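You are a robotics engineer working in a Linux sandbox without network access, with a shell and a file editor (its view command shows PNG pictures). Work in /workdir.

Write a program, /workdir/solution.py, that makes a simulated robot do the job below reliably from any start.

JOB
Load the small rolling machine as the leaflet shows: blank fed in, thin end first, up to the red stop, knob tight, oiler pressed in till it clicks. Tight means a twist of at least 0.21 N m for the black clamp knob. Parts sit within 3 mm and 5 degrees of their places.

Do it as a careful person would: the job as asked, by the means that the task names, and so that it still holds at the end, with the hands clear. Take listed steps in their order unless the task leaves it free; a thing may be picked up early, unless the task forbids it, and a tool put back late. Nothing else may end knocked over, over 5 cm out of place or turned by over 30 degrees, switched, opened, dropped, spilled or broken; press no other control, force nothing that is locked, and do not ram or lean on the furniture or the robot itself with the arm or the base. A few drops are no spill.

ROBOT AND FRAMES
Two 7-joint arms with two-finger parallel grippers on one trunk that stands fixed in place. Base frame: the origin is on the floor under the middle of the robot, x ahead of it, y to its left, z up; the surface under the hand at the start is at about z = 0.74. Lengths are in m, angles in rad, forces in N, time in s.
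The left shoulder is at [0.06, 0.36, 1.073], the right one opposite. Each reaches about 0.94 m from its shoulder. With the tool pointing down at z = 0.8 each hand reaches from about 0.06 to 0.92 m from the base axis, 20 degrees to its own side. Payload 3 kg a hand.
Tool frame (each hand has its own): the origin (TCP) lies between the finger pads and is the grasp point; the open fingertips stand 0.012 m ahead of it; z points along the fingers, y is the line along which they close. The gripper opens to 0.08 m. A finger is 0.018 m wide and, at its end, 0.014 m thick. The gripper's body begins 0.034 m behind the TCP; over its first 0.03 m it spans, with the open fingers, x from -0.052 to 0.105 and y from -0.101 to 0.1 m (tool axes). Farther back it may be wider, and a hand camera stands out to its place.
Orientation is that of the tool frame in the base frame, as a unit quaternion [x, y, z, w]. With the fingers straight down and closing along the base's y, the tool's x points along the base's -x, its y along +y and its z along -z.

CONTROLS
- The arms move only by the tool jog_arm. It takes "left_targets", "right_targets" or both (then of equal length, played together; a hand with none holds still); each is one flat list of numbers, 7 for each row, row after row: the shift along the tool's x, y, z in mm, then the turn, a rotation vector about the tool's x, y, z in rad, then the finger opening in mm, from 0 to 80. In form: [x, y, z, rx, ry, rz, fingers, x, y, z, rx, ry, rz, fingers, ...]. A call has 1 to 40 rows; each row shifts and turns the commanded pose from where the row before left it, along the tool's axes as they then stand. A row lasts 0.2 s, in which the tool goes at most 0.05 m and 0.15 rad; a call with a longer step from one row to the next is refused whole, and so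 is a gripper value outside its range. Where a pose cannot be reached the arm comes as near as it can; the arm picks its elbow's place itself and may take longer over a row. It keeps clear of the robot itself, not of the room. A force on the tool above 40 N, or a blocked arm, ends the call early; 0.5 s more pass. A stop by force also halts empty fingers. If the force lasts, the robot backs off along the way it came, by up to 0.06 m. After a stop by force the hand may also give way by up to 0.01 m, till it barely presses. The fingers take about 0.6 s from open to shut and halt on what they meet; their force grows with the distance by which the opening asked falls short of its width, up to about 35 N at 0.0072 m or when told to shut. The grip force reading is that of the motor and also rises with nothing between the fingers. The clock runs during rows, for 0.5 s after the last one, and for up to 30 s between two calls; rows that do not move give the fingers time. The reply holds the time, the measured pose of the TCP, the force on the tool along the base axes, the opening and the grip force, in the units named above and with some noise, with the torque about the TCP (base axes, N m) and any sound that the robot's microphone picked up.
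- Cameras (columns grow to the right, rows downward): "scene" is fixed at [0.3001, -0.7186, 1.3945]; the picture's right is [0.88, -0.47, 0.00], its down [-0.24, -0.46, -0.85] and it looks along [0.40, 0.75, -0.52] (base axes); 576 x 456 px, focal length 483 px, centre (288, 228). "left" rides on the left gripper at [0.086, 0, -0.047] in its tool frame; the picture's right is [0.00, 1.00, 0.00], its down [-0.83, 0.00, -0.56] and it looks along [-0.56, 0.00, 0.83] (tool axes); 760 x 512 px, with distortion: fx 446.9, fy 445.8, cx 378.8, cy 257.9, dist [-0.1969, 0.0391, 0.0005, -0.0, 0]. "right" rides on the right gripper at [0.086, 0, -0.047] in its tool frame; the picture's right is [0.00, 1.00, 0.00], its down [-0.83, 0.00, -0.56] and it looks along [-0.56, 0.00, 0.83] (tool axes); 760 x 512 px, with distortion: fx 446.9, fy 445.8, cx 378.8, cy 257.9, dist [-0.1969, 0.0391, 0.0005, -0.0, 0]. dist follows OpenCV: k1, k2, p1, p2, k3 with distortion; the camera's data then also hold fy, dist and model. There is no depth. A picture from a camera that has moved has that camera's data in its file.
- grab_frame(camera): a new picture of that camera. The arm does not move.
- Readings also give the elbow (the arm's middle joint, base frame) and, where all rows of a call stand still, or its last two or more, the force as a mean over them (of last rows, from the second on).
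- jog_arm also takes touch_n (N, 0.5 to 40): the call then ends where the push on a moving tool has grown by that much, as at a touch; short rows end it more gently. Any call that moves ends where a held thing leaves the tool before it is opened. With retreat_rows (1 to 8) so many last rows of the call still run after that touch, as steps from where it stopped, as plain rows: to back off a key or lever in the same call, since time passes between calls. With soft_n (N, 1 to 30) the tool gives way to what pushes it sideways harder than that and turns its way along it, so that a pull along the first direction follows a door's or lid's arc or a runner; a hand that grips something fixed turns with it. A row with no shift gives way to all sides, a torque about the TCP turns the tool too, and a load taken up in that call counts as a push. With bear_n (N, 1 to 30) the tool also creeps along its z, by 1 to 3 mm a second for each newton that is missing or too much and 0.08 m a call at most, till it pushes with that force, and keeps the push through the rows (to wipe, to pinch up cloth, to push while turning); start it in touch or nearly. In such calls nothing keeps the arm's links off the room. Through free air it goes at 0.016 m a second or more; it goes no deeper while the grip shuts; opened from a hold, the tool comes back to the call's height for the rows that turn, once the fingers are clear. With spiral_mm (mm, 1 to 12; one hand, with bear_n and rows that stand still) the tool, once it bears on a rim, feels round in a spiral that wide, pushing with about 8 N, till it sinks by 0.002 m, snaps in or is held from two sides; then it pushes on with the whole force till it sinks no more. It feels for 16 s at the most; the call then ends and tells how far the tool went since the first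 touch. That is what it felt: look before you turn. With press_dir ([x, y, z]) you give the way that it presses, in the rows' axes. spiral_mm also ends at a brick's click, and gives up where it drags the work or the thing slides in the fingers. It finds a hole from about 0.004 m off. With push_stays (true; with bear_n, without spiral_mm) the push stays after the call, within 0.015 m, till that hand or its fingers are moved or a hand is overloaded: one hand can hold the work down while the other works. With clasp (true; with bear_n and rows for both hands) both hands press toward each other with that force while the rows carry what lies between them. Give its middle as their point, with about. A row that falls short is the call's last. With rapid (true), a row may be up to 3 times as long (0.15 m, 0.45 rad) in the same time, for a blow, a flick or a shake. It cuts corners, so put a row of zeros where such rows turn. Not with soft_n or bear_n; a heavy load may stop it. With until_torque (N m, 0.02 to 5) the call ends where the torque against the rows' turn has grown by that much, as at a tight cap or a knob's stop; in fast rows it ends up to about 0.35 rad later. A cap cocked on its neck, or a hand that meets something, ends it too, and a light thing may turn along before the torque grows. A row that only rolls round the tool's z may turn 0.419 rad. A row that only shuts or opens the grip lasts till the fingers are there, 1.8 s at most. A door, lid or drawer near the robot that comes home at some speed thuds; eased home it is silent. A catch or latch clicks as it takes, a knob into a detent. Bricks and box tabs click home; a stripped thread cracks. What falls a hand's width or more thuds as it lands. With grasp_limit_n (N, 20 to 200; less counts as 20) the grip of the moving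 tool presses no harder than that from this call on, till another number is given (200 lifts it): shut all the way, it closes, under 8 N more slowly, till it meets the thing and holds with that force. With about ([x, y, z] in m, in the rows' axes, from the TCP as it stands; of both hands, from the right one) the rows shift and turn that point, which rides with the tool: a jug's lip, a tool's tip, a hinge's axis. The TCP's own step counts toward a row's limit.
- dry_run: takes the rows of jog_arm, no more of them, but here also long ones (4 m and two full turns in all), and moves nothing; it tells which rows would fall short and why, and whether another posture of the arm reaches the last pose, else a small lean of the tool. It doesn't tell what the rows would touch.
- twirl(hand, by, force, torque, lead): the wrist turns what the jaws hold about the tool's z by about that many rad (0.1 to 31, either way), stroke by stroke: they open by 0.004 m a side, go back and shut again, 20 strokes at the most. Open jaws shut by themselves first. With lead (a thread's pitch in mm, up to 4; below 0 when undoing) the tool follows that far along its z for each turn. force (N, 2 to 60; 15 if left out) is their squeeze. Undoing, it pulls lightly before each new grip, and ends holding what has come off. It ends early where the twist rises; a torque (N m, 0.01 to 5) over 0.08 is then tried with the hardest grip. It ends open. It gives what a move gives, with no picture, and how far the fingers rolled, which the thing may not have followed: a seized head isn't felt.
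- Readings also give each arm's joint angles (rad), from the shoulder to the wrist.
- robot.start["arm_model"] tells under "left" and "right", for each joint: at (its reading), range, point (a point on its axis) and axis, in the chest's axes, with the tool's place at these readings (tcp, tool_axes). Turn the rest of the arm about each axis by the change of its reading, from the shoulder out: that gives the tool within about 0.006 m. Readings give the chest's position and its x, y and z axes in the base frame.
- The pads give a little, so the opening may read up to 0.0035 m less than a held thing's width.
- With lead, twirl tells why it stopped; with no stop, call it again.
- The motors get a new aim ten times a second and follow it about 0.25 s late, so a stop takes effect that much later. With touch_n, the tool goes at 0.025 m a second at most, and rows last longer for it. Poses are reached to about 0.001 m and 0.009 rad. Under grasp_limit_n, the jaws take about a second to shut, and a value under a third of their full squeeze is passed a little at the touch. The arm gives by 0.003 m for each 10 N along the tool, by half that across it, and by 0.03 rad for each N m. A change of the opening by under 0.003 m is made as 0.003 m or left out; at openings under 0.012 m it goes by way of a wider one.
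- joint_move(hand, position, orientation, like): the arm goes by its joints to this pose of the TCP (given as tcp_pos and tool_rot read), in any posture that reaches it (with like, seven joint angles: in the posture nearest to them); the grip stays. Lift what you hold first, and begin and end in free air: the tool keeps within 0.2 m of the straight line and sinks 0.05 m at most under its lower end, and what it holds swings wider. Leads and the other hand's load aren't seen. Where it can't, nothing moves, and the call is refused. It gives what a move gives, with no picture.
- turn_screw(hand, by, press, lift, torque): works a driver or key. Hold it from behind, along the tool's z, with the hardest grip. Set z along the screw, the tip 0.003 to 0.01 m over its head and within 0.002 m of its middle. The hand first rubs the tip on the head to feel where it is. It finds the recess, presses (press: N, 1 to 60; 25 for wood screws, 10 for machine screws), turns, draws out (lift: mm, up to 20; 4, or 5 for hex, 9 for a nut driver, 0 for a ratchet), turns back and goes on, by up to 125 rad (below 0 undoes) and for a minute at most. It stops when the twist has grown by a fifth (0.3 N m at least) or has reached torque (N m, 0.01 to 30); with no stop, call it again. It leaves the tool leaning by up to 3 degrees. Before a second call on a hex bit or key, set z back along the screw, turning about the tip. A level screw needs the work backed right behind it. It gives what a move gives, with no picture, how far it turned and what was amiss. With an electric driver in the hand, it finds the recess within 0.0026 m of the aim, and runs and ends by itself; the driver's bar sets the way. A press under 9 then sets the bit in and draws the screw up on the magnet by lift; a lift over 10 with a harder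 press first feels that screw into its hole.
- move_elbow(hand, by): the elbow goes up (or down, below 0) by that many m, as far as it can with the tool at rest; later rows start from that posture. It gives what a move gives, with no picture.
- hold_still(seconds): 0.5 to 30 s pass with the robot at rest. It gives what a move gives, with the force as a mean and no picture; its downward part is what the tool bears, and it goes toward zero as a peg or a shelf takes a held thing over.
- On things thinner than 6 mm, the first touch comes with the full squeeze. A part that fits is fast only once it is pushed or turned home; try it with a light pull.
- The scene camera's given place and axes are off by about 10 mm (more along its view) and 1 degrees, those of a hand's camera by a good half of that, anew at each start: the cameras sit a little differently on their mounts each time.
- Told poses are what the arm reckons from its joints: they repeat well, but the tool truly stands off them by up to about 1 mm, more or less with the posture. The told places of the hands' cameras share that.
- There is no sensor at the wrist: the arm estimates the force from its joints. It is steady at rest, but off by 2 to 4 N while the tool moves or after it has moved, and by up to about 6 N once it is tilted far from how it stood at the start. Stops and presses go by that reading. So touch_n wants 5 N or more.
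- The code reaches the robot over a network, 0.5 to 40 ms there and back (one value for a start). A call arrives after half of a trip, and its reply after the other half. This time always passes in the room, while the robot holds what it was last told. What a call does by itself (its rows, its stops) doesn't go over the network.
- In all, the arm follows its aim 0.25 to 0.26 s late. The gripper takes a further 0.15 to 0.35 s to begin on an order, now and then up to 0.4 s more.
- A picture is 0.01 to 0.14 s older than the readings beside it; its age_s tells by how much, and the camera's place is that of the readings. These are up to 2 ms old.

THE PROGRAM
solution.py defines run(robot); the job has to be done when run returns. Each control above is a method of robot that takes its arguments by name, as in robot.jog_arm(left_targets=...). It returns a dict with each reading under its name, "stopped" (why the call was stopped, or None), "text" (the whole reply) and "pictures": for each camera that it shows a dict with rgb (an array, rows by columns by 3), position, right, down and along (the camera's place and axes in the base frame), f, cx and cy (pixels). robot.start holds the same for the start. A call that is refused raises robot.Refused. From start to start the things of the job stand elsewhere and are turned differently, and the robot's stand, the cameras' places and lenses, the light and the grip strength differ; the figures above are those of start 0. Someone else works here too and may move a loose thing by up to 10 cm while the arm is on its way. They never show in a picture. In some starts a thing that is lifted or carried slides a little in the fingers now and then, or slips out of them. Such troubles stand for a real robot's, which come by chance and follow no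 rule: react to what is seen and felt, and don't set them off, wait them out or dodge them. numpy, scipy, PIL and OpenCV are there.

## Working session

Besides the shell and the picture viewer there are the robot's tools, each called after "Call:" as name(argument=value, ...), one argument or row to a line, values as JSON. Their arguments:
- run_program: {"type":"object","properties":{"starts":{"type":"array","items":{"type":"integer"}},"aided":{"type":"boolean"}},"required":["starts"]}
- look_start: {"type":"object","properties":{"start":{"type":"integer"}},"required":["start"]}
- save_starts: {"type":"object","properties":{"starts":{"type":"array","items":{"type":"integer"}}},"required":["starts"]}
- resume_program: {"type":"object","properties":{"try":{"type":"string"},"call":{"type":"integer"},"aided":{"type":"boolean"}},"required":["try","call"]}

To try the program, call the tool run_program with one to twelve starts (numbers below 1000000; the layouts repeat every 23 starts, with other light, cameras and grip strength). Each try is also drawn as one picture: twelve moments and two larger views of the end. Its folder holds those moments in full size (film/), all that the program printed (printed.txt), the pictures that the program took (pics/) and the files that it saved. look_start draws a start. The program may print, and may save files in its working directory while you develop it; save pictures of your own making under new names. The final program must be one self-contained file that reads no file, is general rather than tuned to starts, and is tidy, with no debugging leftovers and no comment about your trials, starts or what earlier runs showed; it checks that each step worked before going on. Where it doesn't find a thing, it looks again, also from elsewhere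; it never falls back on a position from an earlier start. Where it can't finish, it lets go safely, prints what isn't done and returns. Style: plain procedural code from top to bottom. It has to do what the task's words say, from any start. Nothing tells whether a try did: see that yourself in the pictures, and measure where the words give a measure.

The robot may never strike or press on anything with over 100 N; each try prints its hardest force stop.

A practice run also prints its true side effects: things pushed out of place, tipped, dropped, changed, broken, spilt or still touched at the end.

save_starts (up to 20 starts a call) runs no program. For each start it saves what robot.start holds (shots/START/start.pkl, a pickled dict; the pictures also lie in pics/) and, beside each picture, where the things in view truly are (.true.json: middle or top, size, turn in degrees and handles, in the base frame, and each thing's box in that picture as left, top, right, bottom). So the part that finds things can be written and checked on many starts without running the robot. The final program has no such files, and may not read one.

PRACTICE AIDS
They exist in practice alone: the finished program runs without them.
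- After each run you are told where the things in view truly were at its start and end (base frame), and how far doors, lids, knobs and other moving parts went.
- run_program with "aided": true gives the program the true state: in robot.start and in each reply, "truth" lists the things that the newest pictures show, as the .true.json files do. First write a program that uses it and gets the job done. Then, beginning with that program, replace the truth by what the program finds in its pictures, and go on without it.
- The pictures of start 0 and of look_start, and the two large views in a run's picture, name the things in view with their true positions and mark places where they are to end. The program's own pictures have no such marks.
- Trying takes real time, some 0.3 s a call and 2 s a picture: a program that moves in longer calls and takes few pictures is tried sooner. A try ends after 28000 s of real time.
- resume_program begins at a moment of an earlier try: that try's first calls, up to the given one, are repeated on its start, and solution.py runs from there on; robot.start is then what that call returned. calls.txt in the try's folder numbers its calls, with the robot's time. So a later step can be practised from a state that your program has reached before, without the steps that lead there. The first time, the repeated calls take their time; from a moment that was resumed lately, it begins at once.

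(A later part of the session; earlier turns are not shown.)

```bash
cd /workdir && cat src/50_move.py src/60_find.py
```

```text
# ---------------------------------------------------------------- moving and looking

LINK = {}                             # the robot and its newest readings
JAWS = {"left": 80.0, "right": 80.0}  # the opening last asked of each hand
AIM = {}                              # the pose last asked of each hand
HEARD = []                            # what the microphone has picked up
OTHER = {"left": "right", "right": "left"}


class Trouble(Exception):
    """A step did not go as it should."""


class OutOfReach(Trouble):
    """An arm came to one of its limits."""


def order(control, **arguments):
    try:
        LINK["reply"] = getattr(LINK["robot"], control)(**arguments)
    except LINK["robot"].Refused as refusal:
        raise Trouble(f"{control} was refused: {refusal}")
    HEARD.append(str(LINK["reply"].get("heard", "")))
    return LINK["reply"]


def reading(hand, name):
    return np.array(LINK["reply"][f"{hand}_{name}"], float)


def tool_pose(hand):
    return frame(reading(hand, "tcp_pos") * 1000, Rotation.from_quat(reading(hand, "tool_rot")).as_matrix())


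def width(hand):
    return float(reading(hand, "grip_width")) * 1000


def follow(hand, poses, still=0, **options):
    """Leads the tool through the poses, and tells why it was stopped, if it was."""
    path = [AIM[hand]] + list(poses)
    steps = [inv(a) @ b for a, b in zip(path, poses)] + [np.eye(4)] * still
    rows = np.array([[*step[:3, 3], *rotvec(step), JAWS[hand]] for step in steps])
    AIM[hand] = path[-1]
    for first in range(0, len(rows), 40):
        reply = order("jog_arm", **{f"{hand}_targets": rows[first:first + 40].ravel().tolist()}, **options)
        if "row's line" in reply["text"]:
            on_line = [pose for a, b in zip(path, poses) for pose in [a] + line(a, b, 0.1, 0.002)]
            AIM[hand] = min(on_line, key=lambda pose, now=tool_pose(hand): np.hypot(*miss(pose, now)))
        elif reply["stopped"] or "out of reach" in reply["text"]:
            AIM[hand] = tool_pose(hand)
        else:
            continue
        break
    if hand in HELD and (width(hand) < 4 or "left the tool" in reply["text"]):
        name = HELD.pop(hand)[0]
        LAST_SEEN[name] = tool_pose(hand)[:3, 3]
        raise Trouble(f"the {name} has slipped out of the fingers")
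    return reply["stopped"]


def set_jaws(hand, opening):
    JAWS[hand] = float(np.clip(opening, 0, 80))
    follow(hand, [], still=2)


def miss(a, b):
    """How far two poses lie apart, in mm and in degrees."""
    return np.linalg.norm(a[:3, 3] - b[:3, 3]), np.degrees(np.linalg.norm(rotvec(inv(a) @ b)))


def move(hand, poses, still=0):
    """A move through free air, which has to arrive."""
    stopped = follow(hand, poses, still)
    distance, angle = miss(tool_pose(hand), poses[-1])
    if stopped:
        raise Trouble(f"the {hand} hand was stopped on its way: {stopped}")
    if distance > 12 or angle > 5:
        raise OutOfReach(f"the {hand} hand cannot get there")
    now, aim = tool_pose(hand), AIM[hand]     # the arm rounds its aim; a larger gap is an error in the note of it
    gap, twist = now[:3, 3] - aim[:3, 3], rotvec(now @ inv(aim))
    AIM[hand] = frame(now[:3, 3] - gap.clip(-0.6, 0.6), rot(-twist.clip(-0.006, 0.006)) @ now[:3, :3])


def load_points(hand):
    """Points on the fingers and on what they hold, in the tool's frame."""
    points = finger_points(max(width(hand), JAWS[hand]))
    if hand in HELD:
        name, in_hand = HELD[hand]
        points = np.vstack([points, carry(in_hand, skin(model_of(name)["solids"], 8.0))])
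    return points


def lift_needed(hand, tools, gap, margin, lowest=0.0):
    """By how much each tool pose must be raised to keep all that goes with it the margin above what is within the gap."""
    points = np.concatenate([body_points(hand, tools), carry_all(tools, load_points(hand))], 1)
    floor = height_at(widened(height_map(surroundings()), gap), points) + margin
    return (np.maximum(floor, SCENE["bench"] + lowest) - points[..., 2]).max(1)


def lift_to_travel(hand, tools):
    return lift_needed(hand, tools, 20, CARRY_GAP) if hand in HELD else lift_needed(hand, tools, 20, 15, TRAVEL_Z)


def route(hand, start, end):
    """The way from one pose to another, which rises and sinks once to clear all that lies between them."""
    across = sweep(hand, start, end)
    for _ in range(3):
        heights = ndimage.maximum_filter1d(across[:, 2, 3] + lift_to_travel(hand, across), 7)
        if hand in HELD:
            heights[[0, -1]] = np.maximum(heights[[0, -1]], (start[2, 3], end[2, 3]))
        else:
            heights = np.maximum(heights.max(), across[:, 2, 3])
        across[:, 2, 3] = np.minimum(np.maximum.accumulate(heights), np.maximum.accumulate(heights[::-1])[::-1])
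        too_far = (posture(hand, across)["stretch"] - UPPER_ARM - FOREARM + 3).clip(0)
        if too_far.max() < 1:
            break
        inward = (SHOULDER[hand] - across[:, :3, 3]) * (1, 1, 0)
        across[:, :3, 3] += inward * (too_far / np.linalg.norm(inward, axis=1))[:, None]
    stations = [start, *across[::3], end]
    return [pose for a, b in zip(stations, stations[1:]) for pose in line(a, b, 48, 0.145)]


def unwind(hand):
    """Brings an arm that has come to a joint's end back to an easy posture, high over the bench."""
    place = np.array([620, SHOULDER[hand][1], SCENE["bench"] + 300])
    follow(hand, route(hand, AIM[hand], frame(place, AIM[hand][:3, :3])))
    if np.linalg.norm(tool_pose(hand)[:3, 3] - place) < 100:
        order("joint_move", hand=hand, position=(place / 1000).tolist(), orientation=[0.0, 1.0, 0.0, 0.0],
              like=[float(angle) for angle in LINK["robot"].start[f"{hand}_joint angles"]])
        AIM[hand] = tool_pose(hand)


def go(hand, target):
    try:
        move(hand, route(hand, AIM[hand], target), still=1)
    except OutOfReach:
        log("   UNWIND")
        unwind(hand)
        move(hand, route(hand, AIM[hand], target), still=1)


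def park(hand):
    parking = shift(SHOULDER[hand][0] + 330, SHOULDER[hand][1] * 1.3, SCENE["bench"] + 330) @ DOWN
    if miss(tool_pose(hand), parking)[0] > 30:
        go(hand, parking)


def travel(hand, target):
    park(OTHER[hand])
    go(hand, target)


def snap(hand):
    picture = LINK["robot"].grab_frame(camera=hand)["pictures"][hand]
    return make_view(hand, picture, tool_pose(hand), width(hand))


CAMERA_IN_TOOL = shift(86, 0, -47) @ turn(EY, -34.2) @ turn(EZ, 90)


def viewpoints(target, azimuths, elevations, distance):
    """Tool poses whose camera looks at the target along each of these azimuths, down by each of these elevations."""
    return np.array([frame(target) @ turn(EZ, a) @ turn(EY, 90 + e) @ turn(EZ, 90) @ shift(0, 0, -distance)
                     @ inv(CAMERA_IN_TOOL) for a, e in zip(azimuths, elevations)])


def look_at(hand, target, azimuth, elevation, distance):
    """A picture of the target, from as near to the wished side as the arm gets."""
    sideways, up = (g.ravel() for g in np.meshgrid(np.arange(-90, 91, 10), np.arange(-30, 21, 5)))
    tools = viewpoints(target, azimuth + sideways, elevation + up, distance)
    cost = strain(hand, tools) + (sideways / 25) ** 2 + (up / 10) ** 2
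    cost[lift_to_travel(hand, tools) > 0] = np.inf
    if np.isinf(cost.min()):
        return []
    JAWS[hand] = 80.0
    travel(hand, tools[cost.argmin()])
    return [snap(hand)]


# For each hand: the point of the machine's frame to look at, the azimuth, the elevation and the distance.
SURVEY = {"right": [((-60, -330, 0), -60, 62, 400), ((-80, -320, 0), 0, 66, 400), ((-40, -220, 0), 75, 55, 390),
                    ((-10, -140, 20), 35, 78, 330), ((0, -100, 40), 5, 42, 300)],
          "left": [((-60, 180, 0), 55, 62, 400), ((-90, 170, 0), 0, 66, 400), ((-60, 110, 0), -75, 58, 400),
                   ((-20, -30, 20), -35, 78, 330), ((0, -60, 40), -5, 42, 300)]}


def survey():
    views = []
    for hand, looks in SURVEY.items():
        for point, *side in looks:
            views += look_at(hand, carry(SCENE["machine"], point), *side)
    return views


def connect(robot):
    """Takes in the robot's stand; gives the pictures of the start."""
    LINK.update(robot=robot, reply=robot.start)
    chest = frame(np.array(robot.start["chest position"]) * 1000, np.array(robot.start["chest axes"], float).T)
    for hand in JAWS:
        AIM[hand] = tool_pose(hand)
        SHOULDER[hand] = carry(chest, np.array(robot.start["arm_model"][hand]["point"][1]) * 1000)
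    return [make_view(hand, robot.start["pictures"][hand], tool_pose(hand), width(hand)) for hand in JAWS]

# ---------------------------------------------------------------- finding the parts

VOXEL = 3.0
ROUGH = [(3, 8), (3, 4), (3, 0), (2, 0)]
PAINTED = {k: skin([MODELS[k]["solids"][i] for i in solids], 7.0) for k, (_, solids) in PAINT.items()}
BODY_MIDDLE = {"pusher": (0, 0, 34), "oiler": (0, 0, 30)}
SKINS = {k: skin(model["solids"], 5.0) for k, model in MODELS.items()}


def stance(part_kind, axis, degrees):
    """The part as it lies on a level top, with its middle over the origin."""
    pose = turn(axis, degrees)
    middle = carry(pose, MODELS[part_kind]["middle"])
    return shift(-middle[0], -middle[1], -carry(pose, MODELS[part_kind]["corners"])[:, 2].min()) @ pose


def middle_of(name, pose=None):
    return carry(PARTS[name] if pose is None else pose, model_of(name)["middle"])


def blind_spots(view, colour):
    """The pixels in which the machine or the leaflet may pass for a part of that colour."""
    if "fixed" not in view:
        view["fixed"] = outline_mask(view, surroundings(*PARTS), 2)
    return view["fixed"] & (colour in ("black", "grey"))


def colour_share(views, colour, points, blinds):
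    votes = [colour_votes(view, colour, points, blind) for view, blind in zip(views, blinds)]
    return np.sum([v[0] for v in votes], 0) / (np.sum([v[1] for v in votes], 0) + 0.3)


def in_sight(view, points, others):
    """Which of these points none of the other things hides."""
    seen = np.ones(len(points), bool)
    for model, pose in others:
        seen[seen] = ~hidden_by(model, pose, points[seen], camera(view)[:3, 3])
    return seen


def colour_match(part_kind, pose, views, others):
    """How much of the part's unhidden outline its colour fills, less what spills over it: 0 to 1."""
    colour, painted = PAINT[part_kind]
    solids = [MODELS[part_kind]["solids"][i] for i in painted]
    filled, total = 0, 1
    for view in views:
        outlines = [project(view, carry(pose, part["corners"]))[0].round().astype(np.int32) for part in solids
                    if carry(inv(camera(view)) @ pose, part["corners"])[:, 2].min() > 10]
        if not outlines:
            continue
        low = (np.vstack(outlines).min(0) - 14).clip(0)
        crop = np.s_[low[1]:max(np.vstack(outlines)[:, 1].max() + 14, 0), low[0]:max(np.vstack(outlines)[:, 0].max() + 14, 0)]
        shown, free = colours(view)[colour][crop], view["free"][crop]
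        if shown.size:
            inside = np.zeros(shown.shape, np.uint8)
            for outline in outlines:
                cv2.fillConvexPoly(inside, cv2.convexHull(outline - low.astype(np.int32)), 1)
            around = (widened(inside, 12) > widened(inside, 2)) & ~blind_spots(view, colour)[crop]
            area = (free & (inside > 0)).sum() * in_sight(view, carry(pose, PAINTED[part_kind][::2]), others).mean()
            filled += min((shown & free & (inside > 0)).sum(), area)
            total += area + (shown & free & around).sum()
    return filled / total


def judge(part_kind, pose, views, others):
    """A fit with its merit (0 to 1) and its weight of evidence, by the part's edges and its colour."""
    support, count = edge_support(MODELS[part_kind], pose, views, others)
    sunk = carry(pose, MODELS[part_kind]["corners"])[:, 2].min() < SCENE["bench"] - 4
    match = 0.0 if sunk else colour_match(part_kind, pose, views, others)
    usual = abs(angle_between(pose[:3, 2], EZ) - STANCES[part_kind][0][1]) < 20
    return {"pose": pose, "merit": support * min(1.0, match / 0.5) * min(1.0, count / 40),
            "evidence": (support - 0.2) * count * match * (1.0 if usual else 0.85)}


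def fit_lying(part_kind, pose, views, others, leaning=False):
    """Fits a part that lies still. Unless it may lean, its height and tilt are kept."""
    tilt = (6.0 if leaning else 0.05) / MODELS[part_kind]["radius"]
    spread = [6, 6, 4 if leaning else 0.4, tilt, tilt, 0.2]
    return judge(part_kind, refine(MODELS[part_kind], pose, views, others, spread, ROUGH), views, others)


def best_fit(part_kind, guesses, views, others):
    """The best of the fits from these guesses; a leaning one counts only where it is clearly better."""
    views = [v for v in views if project(v, carry(guesses[0], SKINS[part_kind]))[1].any()]
    if not views:
        return {"pose": guesses[0], "merit": 0.0, "evidence": 0.0}
    level = max((fit_lying(part_kind, guess, views, others) for guess in guesses), key=lambda fit: fit["evidence"])
    leaning = fit_lying(part_kind, level["pose"], views, others, True)
    better = leaning["merit"] > level["merit"] + (0.06 if len(views) > 1 else 0.15)
    differs = max(angle_between(leaning["pose"][2, :3], level["pose"][2, :3]), abs(leaning["pose"][2, 3] - level["pose"][2, 3])) > 3
    return leaning if better and differs else level


def look_alikes(part_kind, pose):
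    """The pose, and those that are easily taken for it: turned about the vertical, or end for end."""
    centre = frame(carry(pose, BODY_MIDDLE.get(part_kind, MODELS[part_kind]["middle"])))
    angles = (0, 30, 60) if part_kind == "stop" else (0, 20, 40) if part_kind == "knob" else (0, 180)
    return [centre @ turn(EZ, angle) @ inv(centre) @ pose for angle in angles]


def guesses_at(part_kind, spot, views, blinds, ground):
    """The poses near this spot that lay most of the part within its colour, for each way it can lie."""
    half = int((MODELS[part_kind]["radius"] + 24) / VOXEL)
    corner = np.array([*(spot - half * VOXEL), SCENE["bench"]])
    size = np.array([2 * half + 1, 2 * half + 1, int((2 * MODELS[part_kind]["radius"] + 30) / VOXEL)]).clip(max=(99, 99, 54))
    share = colour_share(views, PAINT[part_kind][0], np.moveaxis(np.indices(size), 0, -1) * VOXEL + corner, blinds)
    share = ndimage.gaussian_filter(share, 0.7)
    span = 45 if part_kind == "stop" else 18
    offsets = np.mgrid[-span:span + 1:3, -span:span + 1:3, :1].reshape(3, -1).T + (*spot, SCENE["bench"])
    guesses = []
    for number, lie in enumerate(STANCES[part_kind]):
        period = 360 // SECTORS[part_kind] if lie[1] % 180 == 0 else 360
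        tries = []
        for yaw in range(0, period, 4 if part_kind == "guard" else 10):
            pose = turn(EZ, yaw) @ stance(part_kind, *lie)
            lowest = carry(pose, SKINS[part_kind])
            lowest = lowest[lowest[:, 2] < 12][::3] + offsets[:, None]
            places = offsets + np.outer((height_at(ground, lowest) - lowest[..., 2]).max(1).clip(0), EZ)
            cells = np.round((carry(pose, PAINTED[part_kind][::2]) + places[:, None] - corner) / VOXEL).astype(int).clip(0, size - 1)
            gain = share[cells[..., 0], cells[..., 1], cells[..., 2]].mean(1)
            tries.append((gain.max(), shift(*places[gain.argmax()]) @ pose))
        gains = np.array([t[0] for t in tries])
        peaks = [t for t, top in zip(tries, ndimage.maximum_filter1d(gains, 5, mode="wrap")) if t[0] >= top]
        guesses += sorted(peaks, key=lambda t: -t[0])[:2] + ([] if number or part_kind == "guard" else tries[::2])
    best = max(gain for gain, _ in guesses)
    return [pose for gain, pose in guesses if gain > max(0.75 * best, 0.15)]


def over_bench(points):
    cells = np.round((points[..., :2] - PLAN[0, 0]) / CELL).astype(int).clip(0, np.array(PLAN.shape[:2]) - 1)
    return SCENE["top"][cells[..., 0], cells[..., 1]]


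def colour_hull(part_kind, views, others, corner, size, step):
    """On a grid of points, the share of the pictures that show the part's colour, of those that can see the point."""
    colour = PAINT[part_kind][0]
    points = np.moveaxis(np.indices(size), 0, -1) * step + corner
    votes = [colour_votes(view, colour, points, blind_spots(view, colour)) for view in views]
    highest = height_at(widened(height_map(others), 20), points) + 2 * MODELS[part_kind]["radius"]
    some = (np.sum([shown for shown, _ in votes], 0) >= 2) & over_bench(points) & (points[..., 2] < highest)
    able = np.array([counts[some] & in_sight(view, points[some], others) for view, (_, counts) in zip(views, votes)])
    agree = (able & np.array([shown[some] for shown, _ in votes])).sum(0)
    share = np.zeros(size, np.float32)
    share[some] = np.where(agree >= 2, agree / (able.sum(0) + 0.2), 0)
    return share


def lumps(share, count):
    """The grid cells of the largest lumps in a colour hull."""
    labels = ndimage.label(ndimage.binary_dilation(share > 0.75, iterations=2))[0] * (share > 0.75)
    sizes = np.bincount(labels.ravel())[1:]
    return [np.argwhere(labels == 1 + k) for k in np.argsort(-sizes)[:count] if sizes[k] > max(5, 0.15 * sizes.max())]


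def tumbled_guesses(part_kind, views, share, corner, cells):
    """Poses of any tilt in which a part lies within a lump of its colour and spans it in each picture."""
    painted = PAINTED[part_kind][::len(PAINTED[part_kind]) // 120 + 1]
    lump, centre = cells * VOXEL + corner, painted.mean(0)
    compass = ring(np.zeros(3), EZ, 1.0, 12)[:, :2].T
    spans = [(project(view, lump)[0] @ compass).max(0) for view in views]
    random = np.random.default_rng(0)

    def fill(axes, places):
        points = (painted - centre) @ axes.transpose(0, 2, 1) + places[:, None]
        within = ndimage.map_coordinates(share, np.moveaxis((points - corner) / VOXEL, -1, 0), order=1).mean(1)
        short = [(span - (project(view, points)[0] @ compass).max(1)).clip(0).mean(1) for view, span in zip(views, spans)]
        return within - np.mean(short, 0) / 15

    axes, places = Rotation.random(400, random).as_matrix(), np.tile(lump.mean(0), (400, 1))
    score = fill(axes, places)
    for size in np.geomspace(10, 1, 70):
        new_axes = Rotation.from_rotvec(random.normal(0, size / MODELS[part_kind]["radius"], places.shape)).as_matrix() @ axes
        new_places = places + random.normal(0, size / 2, places.shape)
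        new_score = fill(new_axes, new_places)
        better = new_score > score
        axes[better], places[better], score[better] = new_axes[better], new_places[better], new_score[better]
        kept = np.argsort(-score)[:int(len(score) * 0.985)]
        axes, places, score = axes[kept], places[kept], score[kept]
    guesses = []
    for pose in (frame(place, turned_axes) @ frame(-centre) for place, turned_axes in zip(places, axes)):
        if all(max(apart(part_kind, pose, other)) > 10 for other in guesses):
            guesses.append(pose)
    return guesses[:24]


def search_tumbled(part_kind, views, others, near):
    """Fits of a part that may have fallen near this spot and come to rest in any way."""
    corner = np.array([*(near[:2] - 70 * VOXEL), SCENE["bench"]])
    share = colour_hull(part_kind, views, others, corner, (141, 141, 56), VOXEL)
    smooth, found = ndimage.gaussian_filter(share, 0.6), []
    for cells in lumps(share, 2):
        fits = [fit_lying(part_kind, guess, views, others, True) for guess in tumbled_guesses(part_kind, views, smooth, corner, cells)]
        fits = [fit_lying(part_kind, fit["pose"], views, others, True) for fit in sorted(fits, key=lambda f: -f["evidence"])[:8]]
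        found.append(max(fits, key=lambda fit: fit["evidence"]))
    return found


def blank_guesses(views):
    """The blank shows as a long bright strip with nothing bright beside it, at whatever height it lies."""
    found = []
    for z in (7, 26, RAIL_Z + 7, AXIS_Z):
        grey = plan_view(views, "grey", SCENE["bench"] + z)
        strip = [(grey, (-150, 150, -4, 4), 1.0), (grey, (-150, 150, 12, 20), -0.6), (grey, (-150, 150, -20, -12), -0.6)]
        pose = best_overlay(strip, range(0, 180, 4), SCENE["bench"] + z)[1]
        yaw = np.degrees(np.arctan2(pose[1, 0], pose[0, 0]))
        found.append(best_overlay(strip, yaw + np.arange(-3, 4), SCENE["bench"] + z))
    return [pose @ turn(EZ, flip) @ turn(EZ, 90) @ turn(EX, 90) @ shift(0, 0, along)
            for _, pose in sorted(found, key=lambda f: -f[0])[:3] for flip in (0, 180) for along in (-10, 0, 10)]


def search(part_kind, views, others, near=None):
    """Where the pictures show a part of this kind: a list of fits, the best first."""
    colour = PAINT[part_kind][0]
    if part_kind == "blank":
        groups = [blank_guesses(views)]
    else:
        blinds = [blind_spots(view, colour) for view in views]
        ground = cv2.erode(SCENE["ground"], np.ones((7, 7)))
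        heights = (118, 28) if part_kind == "guard" else (14, 38) if part_kind in ("rest", "pusher", "stop") else (15,)
        floor = height_at(ground, PLAN).clip(max=SCENE["bench"] + (0 if part_kind == "guard" else PLATE_Z))
        plan = ndimage.gaussian_filter(np.max([plan_view(views, colour, floor + z, blinds) for z in heights], 0), 2.0)
        if near is not None:
            plan[np.linalg.norm(PLAN - near[:2], axis=-1) > 160] = 0
        peaks = np.nonzero((plan >= ndimage.maximum_filter(plan, 11)) & (plan > max(0.2, 0.45 * plan.max())))
        spots = PLAN[peaks][np.argsort(-plan[peaks])][:6]
        groups = [guesses_at(part_kind, spot, views, blinds, ground) for spot in spots]
    found = [best_fit(part_kind, guesses, views, others) for guesses in groups if guesses]
    found = [best_fit(part_kind, look_alikes(part_kind, fit["pose"]), views, others) for fit in found if fit["merit"] > 0.1]
    if near is not None:
        found += [{**fit, "evidence": 0.9 * fit["evidence"]} for fit in search_tumbled(part_kind, views, others, near)]
    for model, pose in others:
        found = [f for f in found if (depth_in(model, carry(inv(pose) @ f["pose"], PAINTED[part_kind])) > -2).mean() < 0.3]
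    return sorted(found, key=lambda fit: -fit["evidence"])


def find_leaflet(views):
    """The leaflet by the edge where the bench's colour gives way to paper, then by its outline."""
    others = [(MACHINE, SCENE["machine"])]
    blinds = [outline_mask(view, others, 2) for view in views]
    bench = plan_view(views, "bench", SCENE["bench"], blinds)
    paper = plan_view(views, "grey", SCENE["bench"], blinds)
    paper[(PLAN[..., 0] < SCENE["machine"][0, 3] + 40)] = 0
    _, pose = best_overlay([(bench, (-24, -4, -210, 210), 1.0), (bench, (4, 60, -210, 210), -1.0), (paper, (4, 60, -210, 210), 0.5),
                            (bench, (0, 40, 215, 245), 0.3), (bench, (0, 40, -245, -215), 0.3)], range(-30, 31, 3), SCENE["bench"])
    return refine(LEAFLET, pose, views, others, [10, 20, 0.1, 1e-3, 1e-3, 0.05], [(3, 20), (3, 10), (3, 4), (2, 0)])


def find_top(views):
    """Where the bench's top is, short of its edges."""
    patches, count = ndimage.label(ndimage.binary_opening(plan_view(views, "bench", SCENE["bench"]) > 0.45, iterations=2))
    sizes = np.bincount(patches.ravel())[1:]
    cells = np.argwhere(np.isin(patches, 1 + np.nonzero(sizes > 0.2 * sizes.max())[0]))
    top = cv2.fillConvexPoly(np.zeros(PLAN.shape[:2], np.uint8), cv2.convexHull(cells[:, ::-1].astype(np.int32)), 1)
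    return ndimage.binary_erosion(top, iterations=4)
```

```bash
cd /workdir && cat src/70_plan.py; sed -n 1,200p src/80_act.py
```

```text
# ---------------------------------------------------------------- choosing a grasp

MOST_LEAN = 66.0
EXTRA_MOVE = 8.0                      # the cost of each further move by way of the bench
SPREADS = (8, 14, 24)                 # by how much the jaws may be opened beyond a part's width


def grasp_set(part_kind, pinches):
    """Grasps as tool poses in the part's frame, from (point, line of closing, width, cost, how far back the TCP may lie)."""
    poses, widths, costs = [], [], []
    for point, closing, span, cost, depths in pinches:
        hand = np.vstack([HAND_SKIN[HAND_SKIN[:, 2] > -110], finger_points(span + 5)])[::2]
        for pitch, flip, depth in product(range(0, 360, 10), (0, 180), depths):
            pose = upright(frame(point), EY, closing) @ turn(EY, pitch) @ turn(EZ, flip) @ shift(0, 0, -depth)
            if depth_in(MODELS[part_kind], carry(pose, hand)).max() < -1.5:
                poses.append(pose), widths.append(span), costs.append(cost + 0.1 * depth)
    return {"poses": np.array(poses), "widths": np.array(widths), "costs": np.array(costs)}


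def heading(degrees):
    return turn(EZ, degrees)[:3, 0]


GRASPS = {part_kind: grasp_set(part_kind, pinches) for part_kind, pinches in {
    "rest": [((0, 0, 36), EY, 24, 0.0, (0,)), ((0, 0, 46), EX, 40, 0.1, (0, 6)), ((0, 0, 30), EX, 40, 0.6, (0,)),
             ((12, 0, 51), EY, 24, 1.0, (0, 4, 7)), ((0, 0, 12), EX, 40, 1.0, (3, 7)), ((0, 0, 12), EY, 24, 1.0, (0,))],
    "stop": [((0, 0, 100.5), heading(yaw), 26, 0.0, (0, 7)) for yaw in range(0, 90, 15)]
            + [((0, 0, z), EX, 19.6, 1.0, (4, 8)) for z in (14, 44, 72)],
    "bush": [((0, 0, -6), EY, 34, 0.0, (0, 4, 10)), ((0, 0, -10.5), EY, 34, 0.6, (0, 5)), ((0, 0, 17), EY, 26, 0.5, (0, 6)),
             ((0, 0, 7), EZ, 38, 1.0, (0, 4, 8))],
    "blank": [((0, 0, z), EY, 14, ((z + 5) / 25) ** 2, (0, 3, 6, 8)) for z in (-54, -42, -30, -15, 3, 21, 32, 44, 56)],
    "pusher": [((0, 0, 56), EX, 50, 0.0, (0, 5)), ((12, 0, 56), EY, 36, 0.3, (0, 5)), ((0, 0, 36), EX, 50, 1.0, (0,)),
               ((0, 0, 12), EX, 50, 1.0, (0,)), ((12, 0, 30), EY, 36, 1.0, (0,)), ((0, 0, 12), EY, 36, 1.0, (0,))],
    "knob": [((0, 0, 17), heading(yaw), 33, 0.0, (0, 3, 6)) for yaw in (0, 15, 30, 45)]
            + [((0, 0, 12), heading(yaw), 33, 1.5, (7,)) for yaw in (0, 30)] + [((0, 0, 12), EZ, 24, 1.5, (3, 7))],
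    "oiler": [((0, 0, 30), EY, 24, 0.0, (0, 3, 6, 8)), ((0, 0, 23), EY, 24, 1.5, (3, 6)), ((0, 0, 37), EY, 24, 1.0, (3, 6)),
              ((0, 0, 23), EZ, 46, 1.0, (2, 6))],
    "guard": [((0, 0, 119), heading(yaw), 24, 0.0, (0,)) for yaw in range(0, 180, 15)],
}.items()}
DRAGS = grasp_set("blank", [((0, 0, z), EY, 14, 0.0, (3, 7, 10)) for z in range(-138, 121, 16)])    # too far out to lift it by


def twins(part_kind, pose):
    """All poses in which the part looks just as it does in this one."""
    if SECTORS[part_kind] == 36 and abs(pose[2, 2]) < 0.9:
        across = unit(np.cross(EZ, pose[:3, 2]))
        pose = frame(pose[:3, 3], np.c_[across, np.cross(pose[:3, 2], across), pose[:3, 2]])
    return np.array([pose @ turn(EZ, 360 * k / SECTORS[part_kind]) for k in range(SECTORS[part_kind])])


def ease(hand, tools):
    """The cost of each tool pose by its lean and by the arm's limits, there and lifted from there."""
    lean = np.degrees(np.arccos((-tools[:, 2, 2]).clip(-1, 1)))
    lifted = tools.copy()
    lifted[:, 2, 3] = np.maximum(tools[:, 2, 3] + 60, SCENE["bench"] + 230)
    cost = np.maximum(strain(hand, tools), strain(hand, lifted)) + (lean / 35) ** 2 + 6 * tools[:, 2, 1] ** 2
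    return np.where(lean < MOST_LEAN, cost, np.inf)


def above_bench(tools):
    lowest = (tools[..., 2, :3] @ HAND["corners"].T).min(-1) - 3
    return np.minimum(lowest, (tools[..., 2, :3] @ FINGER["corners"].T).min(-1) - 1) + tools[..., 2, 3] > SCENE["bench"]


def room_for(hand, tools, widths, obstacles):
    """The cost of each tool pose by how near it comes to things, and the opening that keeps it clearest."""
    def fingers(spread):
        return carry_all(tools[able], finger_points(0) + (widths[able] + spread).clip(max=80)[:, None, None] * sides)

    body, sides = gap_of(obstacles, body_points(hand, tools), 0.7), np.sign(finger_points(2)[:, 1:2]) * EY / 2
    able = body >= 3
    shut = fingers(1)
    able[able] = (shut[..., 2] > height_at(SCENE["ground"], shut)).all(1)
    gaps = np.zeros((len(SPREADS), len(tools)))
    gaps[:, able] = [gap_of(obstacles, fingers(spread), 0).clip(max=8) for spread in SPREADS]
    with np.errstate(divide="ignore"):
        return 12 / body + 5 / gaps.max(0), (widths + np.array(SPREADS)[gaps.argmax(0)]).clip(max=80)


def hand_fits(hand, tool, opening):
    """Whether the hand can stand at this pose with its jaws so far open."""
    points = np.vstack([body_points(hand, tool[None])[0], carry(tool, finger_points(opening))])
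    return np.isfinite(strain(hand, tool[None])[0]) and (points[:, 2] > height_at(height_map(surroundings()), points)).all()


def out_of_sight(tools, point, heights):
    """For each tool pose, whether something stands between its camera and this point."""
    eyes = carry_all(tools, CAMERA_IN_TOOL[None, :3, 3])
    sight = eyes + (point - eyes) * np.linspace(0, 0.85, 16)[:, None]
    return (height_at(heights, sight) > sight[..., 2]).any(1)


def options(name, poses, obstacles, sweeps=(), watched=None, grasps=None):
    """For each hand and grasp of a part at any of these poses: the least cost, with its tool pose and opening.

    Sweeps are further poses of the hand, each as a change in the base frame, one in the tool's, and the obstacles there;
    watched is a point that the camera should see, with the heights of what may hide it."""
    grasps = grasps or GRASPS[kind(name)]
    tools = np.vstack([twins(kind(name), pose) for pose in poses])[:, None] @ grasps["poses"]
    choices = {}
    for hand in JAWS:
        cost = np.where(above_bench(tools), ease(hand, tools.reshape(-1, 4, 4)).reshape(tools.shape[:2]), np.inf)
        if watched is not None:
            cost += 2 * out_of_sight(tools.reshape(-1, 4, 4), *watched).reshape(cost.shape)
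        cost[cost > np.sort(cost, 0)[:max(10, len(tools) // 3)][-1]] = np.inf
        opening = np.zeros(cost.shape)
        twin, grasp = np.nonzero(np.isfinite(cost))
        for first in range(0, len(twin), 100):
            some = twin[first:first + 100], grasp[first:first + 100]
            tight, opening[some] = room_for(hand, tools[some], grasps["widths"][some[1]], obstacles)
            for change, own_change, beside in sweeps:
                there = change @ tools[some] @ own_change
                tight = np.maximum(tight, room_for(hand, there, grasps["widths"][some[1]], beside)[0] + 0.3 * ease(hand, there))
            cost[some] += tight
        best = cost.argmin(0), np.arange(cost.shape[1])
        choices[hand] = {**grasps, "cost": cost[best] + grasps["costs"] / 2, "tool": tools[best], "opening": opening[best], "back": 0}
    return choices


def options_at(name, pose):
    return options(name, [pose], obstacle_map(surroundings(name) + [(model_of(name), pose)]))


def least(choices):
    return min(choice["cost"].min() for choice in choices.values())


def start_options(name, left_out=()):
    """The grasps of a part from above; failing those, the ones reached along the fingers, or else a little askew."""
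    pose, middle, same = PARTS[name], middle_of(name), np.eye(4)
    with_part = obstacle_map(surroundings(name, *left_out) + [(model_of(name), pose)])
    choices = options(name, [pose], with_part)
    if np.isfinite(least(choices)):
        return choices
    without = obstacle_map(surroundings(name, *left_out))
    choices = options(name, [pose], without, [(same, shift(0, 0, -15), without), (same, shift(0, 0, -32), with_part)])
    if np.isfinite(least(choices)) or name in ("blank", "guard"):
        return {hand: {**choice, "cost": choice["cost"] + 3, "back": 32} for hand, choice in choices.items()}
    if abs(pose[2, 2]) < 0.35:
        pose = upright(frame(middle, pose[:3, :3]), EZ, unit(pose[:3, 2] * (1, 1, 0))) @ frame(-model_of(name)["middle"])
    choices = options(name, spun(pose, middle, (-18, -9, 0, 9, 18)), with_part)
    return {hand: {**choice, "cost": choice["cost"] + 4} for hand, choice in choices.items()}


def best_move(name, starts, ends):
    """The hand and the grasp that serve best at both ends of a move."""
    costs = {hand: starts[hand]["cost"] + ends[hand]["cost"] for hand in JAWS}
    hand = min(costs, key=lambda h: costs[h].min())
    k = costs[hand].argmin()
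    in_hand = inv(starts[hand]["poses"][k])
    start = starts[hand]["tool"][k] @ in_hand
    return {"name": name, "hand": hand, "cost": costs[hand][k], "in_hand": in_hand, "width": starts[hand]["widths"][k],
            "start": start, "opening": starts[hand]["opening"][k], "back": starts[hand]["back"],
            "askew": apart(name, PARTS[name], start)[1] > 4,
            "end": ends[hand]["tool"][k] @ in_hand, "release": ends[hand]["opening"][k]}


def free_spots(name, near, count):
    """Places on the bench, well apart, each with a cost by its room and how far it is from the edges, the robot and near."""
    heights = height_map(surroundings(name))
    taken = (height_at(heights, PLAN) > SCENE["bench"] + 1) | ~SCENE["top"]
    for other in set(PARTS) - {name}:
        taken |= np.linalg.norm(PLAN - middle_of(other)[:2], axis=-1) < 15
    taken |= (np.abs(PLAN - carry(SCENE["machine"], (0, -200, 0))[:2]) < (60, 200)).all(-1)    # the lane of the feed
    room = ndimage.distance_transform_edt(~taken) * CELL
    needed = {"blank": 16, "guard": 55}.get(name, 35)
    away = np.min([np.linalg.norm(PLAN - SHOULDER[hand][:2], axis=-1) for hand in JAWS], 0)
    inland = ndimage.distance_transform_edt(SCENE["top"]) * CELL
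    cost = ((90 - room).clip(0) + 0.6 * (130 - inland).clip(0) + 0.15 * (away - 620).clip(0)
            + 0.08 * np.linalg.norm(PLAN - near[:2], axis=-1)) / 25
    cost, spots = np.where(room > needed, cost - cost[room > needed].min(initial=99), np.inf), []
    while len(spots) < count and np.isfinite(cost.min()):
        spots.append((PLAN[np.unravel_index(cost.argmin(), cost.shape)], cost.min()))
        cost[np.linalg.norm(PLAN - spots[-1][0], axis=-1) < 90] = np.inf
    return spots


def set_down_poses(name, near, spared=()):
    """Poses in which the part could be put down on the bench, clear of all and well clear of the spared, and their costs."""
    heights = widened(height_map(surroundings(name)), 12) + widened(height_map([(model_of(n), PARTS[n]) for n in spared]), 55)
    poses, costs = [], []
    for spot, cost in free_spots(name, near, 9 if name in ("blank", "guard") else 6):
        for lie in PUT_DOWN[kind(name)]:
            for yaw in range(0, 360 // SECTORS[kind(name)] if lie[1] % 180 == 0 else 360, 30):
                pose = shift(*spot, SCENE["bench"]) @ turn(EZ, yaw) @ stance(kind(name), *lie)
                points = carry(pose, SKINS[kind(name)])
                if height_at(heights, points).max() < SCENE["bench"] + 1 and over_bench(points).all():
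                    poses.append(pose), costs.append(cost)
    return poses, np.array(costs)


def rough_costs(name, pose):
    """For each hand and grasp, the least cost of a part at this pose on an empty bench."""
    poses = twins(kind(name), pose)
    tools = poses[::3 if len(poses) > 6 else 1, None] @ GRASPS[kind(name)]["poses"]
    costs = np.full((2, *tools.shape[:2]), np.inf)
    able = above_bench(tools) & (tools[..., 2, 2] < 0)
    costs[:, able] = [ease(hand, tools[able]) for hand in JAWS]
    return costs.min(1) + GRASPS[kind(name)]["costs"] / 2


def cheapest_chain(first, between, last, spot_costs):
    """The cheapest way from start to goal over one to three set-down poses, given each one's costs by hand and grasp."""
    onward = [last]
    for _ in range(3):
        to_goal = spot_costs + (between + onward[-1]).min(1)
        onward.append(np.minimum(last, EXTRA_MOVE + (between + to_goal[:, None]).min(0)))
    chain, here, total = [], first, None
    for after in onward[2::-1]:
        costs = (between + here).min(1) + spot_costs + (between + after).min(1)
        if chain and (here + last).min() <= EXTRA_MOVE + costs.min():
            break
        total = costs.min() if total is None else total
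        chain.append(costs.argmin())
        here = between[chain[-1]]
    return total, chain


def by_way_of_bench(name, starts, ends, spared):
    """The best first move to a place on the bench from where the goal can be reached, in one more move or several."""
    def both(choices):
        return np.concatenate([choices[hand]["cost"] for hand in JAWS])

    poses, spot_costs = set_down_poses(name, middle_of(name), spared)
    between, checked = np.array([rough_costs(name, pose).ravel() + 2.2 for pose in poses]), {}
    while poses and len(checked) < 60:
        total, chain = cheapest_chain(both(starts), between, both(ends), spot_costs)
        unchecked = [k for k in chain if k not in checked]
        if np.isinf(total):
            break
        if not unchecked:
            log("   chain", len(chain), len(checked))
            return {**best_move(name, starts, checked[chain[0]]), "cost": total}
        checked[unchecked[0]] = options_at(name, poses[unchecked[0]])
        between[unchecked[0]] = both(checked[unchecked[0]])
    return {"cost": np.inf}

# ---------------------------------------------------------------- keeping track of the parts

SEEN = 0.3                            # the merit from which a fit counts
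FINE = [(3, 5), (3, 0), (2, 0), (2, 0)]
SEARCH_ORDER = ("pusher", "stop", "front rest", "rear rest", "guard", "blank", "bush", "oiler", "knob")
FEED = 120.0                          # the blank is laid down so far short of the stop
WAY_IN = {"bush": (-18, 3), "blank": (-FEED - 25, 5), "knob": (-3, 11), "oiler": (-3, 6)}    # along each one's own axis


def place_of(name):
    return SCENE["machine"] @ PLACES[name]


def is_round(name):
    return SECTORS[kind(name)] == 36


def apart(name, pose, other):
    """How far two poses of a part differ, in mm and in degrees, leaving out turns that change nothing."""
    distance = np.linalg.norm(middle_of(name, pose) - middle_of(name, other))
    if is_round(name):
        return distance, angle_between(pose[:3, 2], other[:3, 2])
    return distance, min(miss(twin, other)[1] for twin in twins(kind(name), pose))


def nearest_twin(name, pose, to, any_turn=False):
    """The pose among those that look like this one that is turned least from another."""
    if is_round(name) or any_turn:
        return frame(pose[:3, 3], upright(to, EZ, pose[:3, 2])[:3, :3])
    return min(twins(kind(name), pose), key=lambda twin: miss(twin, to)[1])


def steadied(views):
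    """The machine as these views have it, which were taken near one another and share the arm's small error."""
    return refine(MACHINE, SCENE["machine"], views, surroundings()[1:], [1, 1, 1, 6e-4, 6e-4, 1.5e-3], FINE,
                  pivot=views[-1]["tool"][:3, 3])


def lose(name):
    LAST_SEEN[name] = middle_of(name, PARTS.pop(name))


def fit_near(name, guesses, views):
    """The best fit of a part on the machine, close to one of these poses."""
    model, others = model_of(name), surroundings(name)
    spread = [1.5, 1.5, 1.5, *np.array([0.3, 0.3, 3]) / model["radius"]]
    return max((judge(kind(name), refine(model, guess, views, others, spread, FINE), views, others) for guess in guesses),
               key=lambda fit: fit["evidence"])


def find(name, views, near=None):
    """Looks for a part in these views, and notes where it is; one that was seen before may be on its way into its place."""
    fits = [fit for fit in search(kind(name), views, surroundings(), near) if fit["evidence"] > 50]
    if name in LAST_SEEN:
        ways = product(np.arange(*WAY_IN.get(name, (0, 1)), 3), (0, 20, 40) if name == "knob" else (0,))
        fits.append(fit_near(name, [place_of(name) @ shift(0, 0, z) @ turn(EZ, yaw) for z, yaw in ways], views))
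    for fit in sorted(fits, key=lambda f: -f["evidence"]):
        log("   find", name, "%.2f %.0f" % (fit["merit"], fit["evidence"]), p6(fit["pose"]))
        if fit["merit"] > SEEN:
            PARTS[name] = fit["pose"]
            return True
    return False


def views_round(point):
    """Pictures of one spot from several sides, taken by the nearer hand."""
    hand = min(JAWS, key=lambda h: np.linalg.norm(point - SHOULDER[h]))
    sides = [(0, 78, 330), (55, 58, 330), (0, 45, 330), (-55, 58, 330)]
    views = [view for side in sides for view in look_at(hand, point, *side)]
    for view in views:
        view["off"] = inv(camera(view)) @ SCENE["machine"] @ inv(steadied([view])) @ camera(view)
    return views


def shows(view, name):
    """Whether a view takes in enough of a part, where it is thought to be, to tell if it is there."""
    return len(seen_edges(model_of(name), PARTS[name], view, surroundings(name))[0]) >= 50


def review(views, names):
    """Fits these parts anew where the views show enough of them; one that has gone counts as missing."""
    for name in names:
        others = surroundings(name)
        shown = sum(len(seen_edges(model_of(name), PARTS[name], view, others)[0]) for view in views)
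        if shown > 0.8 * sum(len(seen_edges(model_of(name), PARTS[name], {**view, "fingers": []}, [])[0]) for view in views) \
                and any(project(view, carry(PARTS[name], model_of(name)["corners"]))[1].all() for view in views):
            fit = best_fit(kind(name), [PARTS[name]], views, others)
            log("   review", name, "%.2f" % fit["merit"], np.round(apart(name, fit["pose"], PARTS[name]), 1))
            if fit["merit"] < 0.15:
                lose(name)


def find_missing():
    """Looks for each part that is not where it was thought to be: first nearby, then all over the bench."""
    for name in [n for n in SEARCH_ORDER if n not in PARTS]:
        if name in LAST_SEEN:
            views = views_round(np.array([*LAST_SEEN[name][:2], SCENE["bench"] + 20]))
            review(views, loose_parts())
            if find(name, views, LAST_SEEN[name]):
                continue
        views = survey()
        review(views, loose_parts())
        if not find(name, views):
            raise Trouble(f"the {name} is not to be seen")
    if len(PARTS) < len(PLACES):
        find_missing()


# ---------------------------------------------------------------- picking up

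def feel(hand, target, force, stride=2.0):
    """Goes slowly to a pose, and stops where it meets something."""
    return follow(hand, line(AIM[hand], target, stride), touch_n=force)


def lower(hand, target):
    """Goes down among things, to a pose on the way to which nothing should be met."""
    if feel(hand, target, 10, 5) and miss(tool_pose(hand), target)[0] > 3.5:
        raise Trouble(f"the {hand} hand met something on its way down")


def hover(hand, tool):
    """The pose above this one from which the hand travels."""
    if hand in HELD:
        return raised(tool, max(lift_to_travel(hand, tool[None])[0], 24))
    return raised(tool, max(SCENE["bench"] + TRAVEL_Z - carry(tool, load_points(hand))[:, 2].min(), 30))


def rise(hand):
    """Lifts the hand straight up to the height at which it travels."""
    start = AIM[hand]
    move(hand, line(start, raised(start, 14), 7) + line(raised(start, 14), hover(hand, start), 30), still=1)


def look_again(name, views):
    """Fits a part anew to close views, the last of which has to bear it out."""
    fit = best_fit(kind(name), [PARTS[name]], views, surroundings(name))
    fit = judge(kind(name), fit["pose"], views[-1:], surroundings(name))
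    log("   again", name, "%.2f" % fit["merit"], p6(fit["pose"]), np.round(apart(name, fit["pose"], PARTS[name]), 2))
    if fit["merit"] < SEEN:
        lose(name)
        raise Trouble(f"the {name} is no longer where it was")
    PARTS[name] = fit["pose"]


def approach(plan):
    """Brings the open hand close over the part, with a look at it and its neighbours; gives the tool pose that grips it."""
    name, hand = plan["name"], plan["hand"]
    expected, tool = PARTS[name], plan["start"] @ inv(plan["in_hand"])
    before = tool @ shift(0, 0, -plan["back"])
    JAWS[hand] = max(plan["opening"], 64)
    travel(hand, hover(hand, before))
    views = [snap(hand)]
    if not shows(views[0], name):
        views = look_at(hand, middle_of(name), 0, 70, 280) or views
        travel(hand, hover(hand, before))
    look_again(name, views)
    review(views, [n for n in loose_parts() if n != name and np.linalg.norm(middle_of(n) - tool[:3, 3]) < 220])
    if len(PARTS) < len(PLACES):
        raise Trouble("a part has been moved")
    low = max(lift_needed(hand, before[None], 12, 12)[0], 40 - plan["back"])
    if low < tool_pose(hand)[2, 3] - before[2, 3] - 20:
        move(hand, line(AIM[hand], raised(before, low), 14), still=1)
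        views.append(snap(hand))
        if shows(views[-1], name):
            look_again(name, views)
    if max(apart(name, PARTS[name], expected)) > 5:
        raise Trouble(f"the {name} lies otherwise than it seemed")
    return nearest_twin(name, PARTS[name], expected) @ inv(expected) @ tool


def grip(plan):
    """Closes the fingers on the part as planned; gives the tool pose from which they went in."""
    name, hand = plan["name"], plan["hand"]
    tool = approach(plan)
    before = tool @ shift(0, 0, -plan["back"])
    set_jaws(hand, plan["opening"])
    move(hand, line(AIM[hand], raised(before, max(lift_needed(hand, before[None], 5, 4)[0], 0)), 14))
    lose(name)
    stopped = follow(hand, line(AIM[hand], before, 4.5) + line(before, tool, 4.5), touch_n=9)
    slide = inv(tool_pose(hand)) @ tool
    log("   down", stopped, p6(inv(slide)), reading(hand, "force"))
    if stopped and np.linalg.norm(slide[:3, 3]) > 3.5:
        follow(hand, line(AIM[hand], AIM[hand] @ shift(0, 0, -plan["back"]), 5))
        raise Trouble(f"the fingers met something on their way to the {name}")
    set_jaws(hand, 0)
    log("   grip", width(hand), plan["width"], reading(hand, "grip_force"), reading(hand, "force"))
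    if not -4.5 < width(hand) - plan["width"] < (9 if plan["askew"] else 3.5):
        set_jaws(hand, plan["opening"])
        follow(hand, line(AIM[hand], before, 5))
        raise Trouble(f"the fingers did not close on the {name} as they should")
    HELD[hand] = name, frame(slide[:3, 3] * (1, 0, 1), rot(rotvec(slide) * EY)) @ plan["in_hand"]    # the pads line it up
    return before


def pick(plan):
    hand, before = plan["hand"], grip(plan)
    if plan["back"] and feel(hand, before, 15, 4):
        raise Trouble(f"the {plan['name']} is caught")
```

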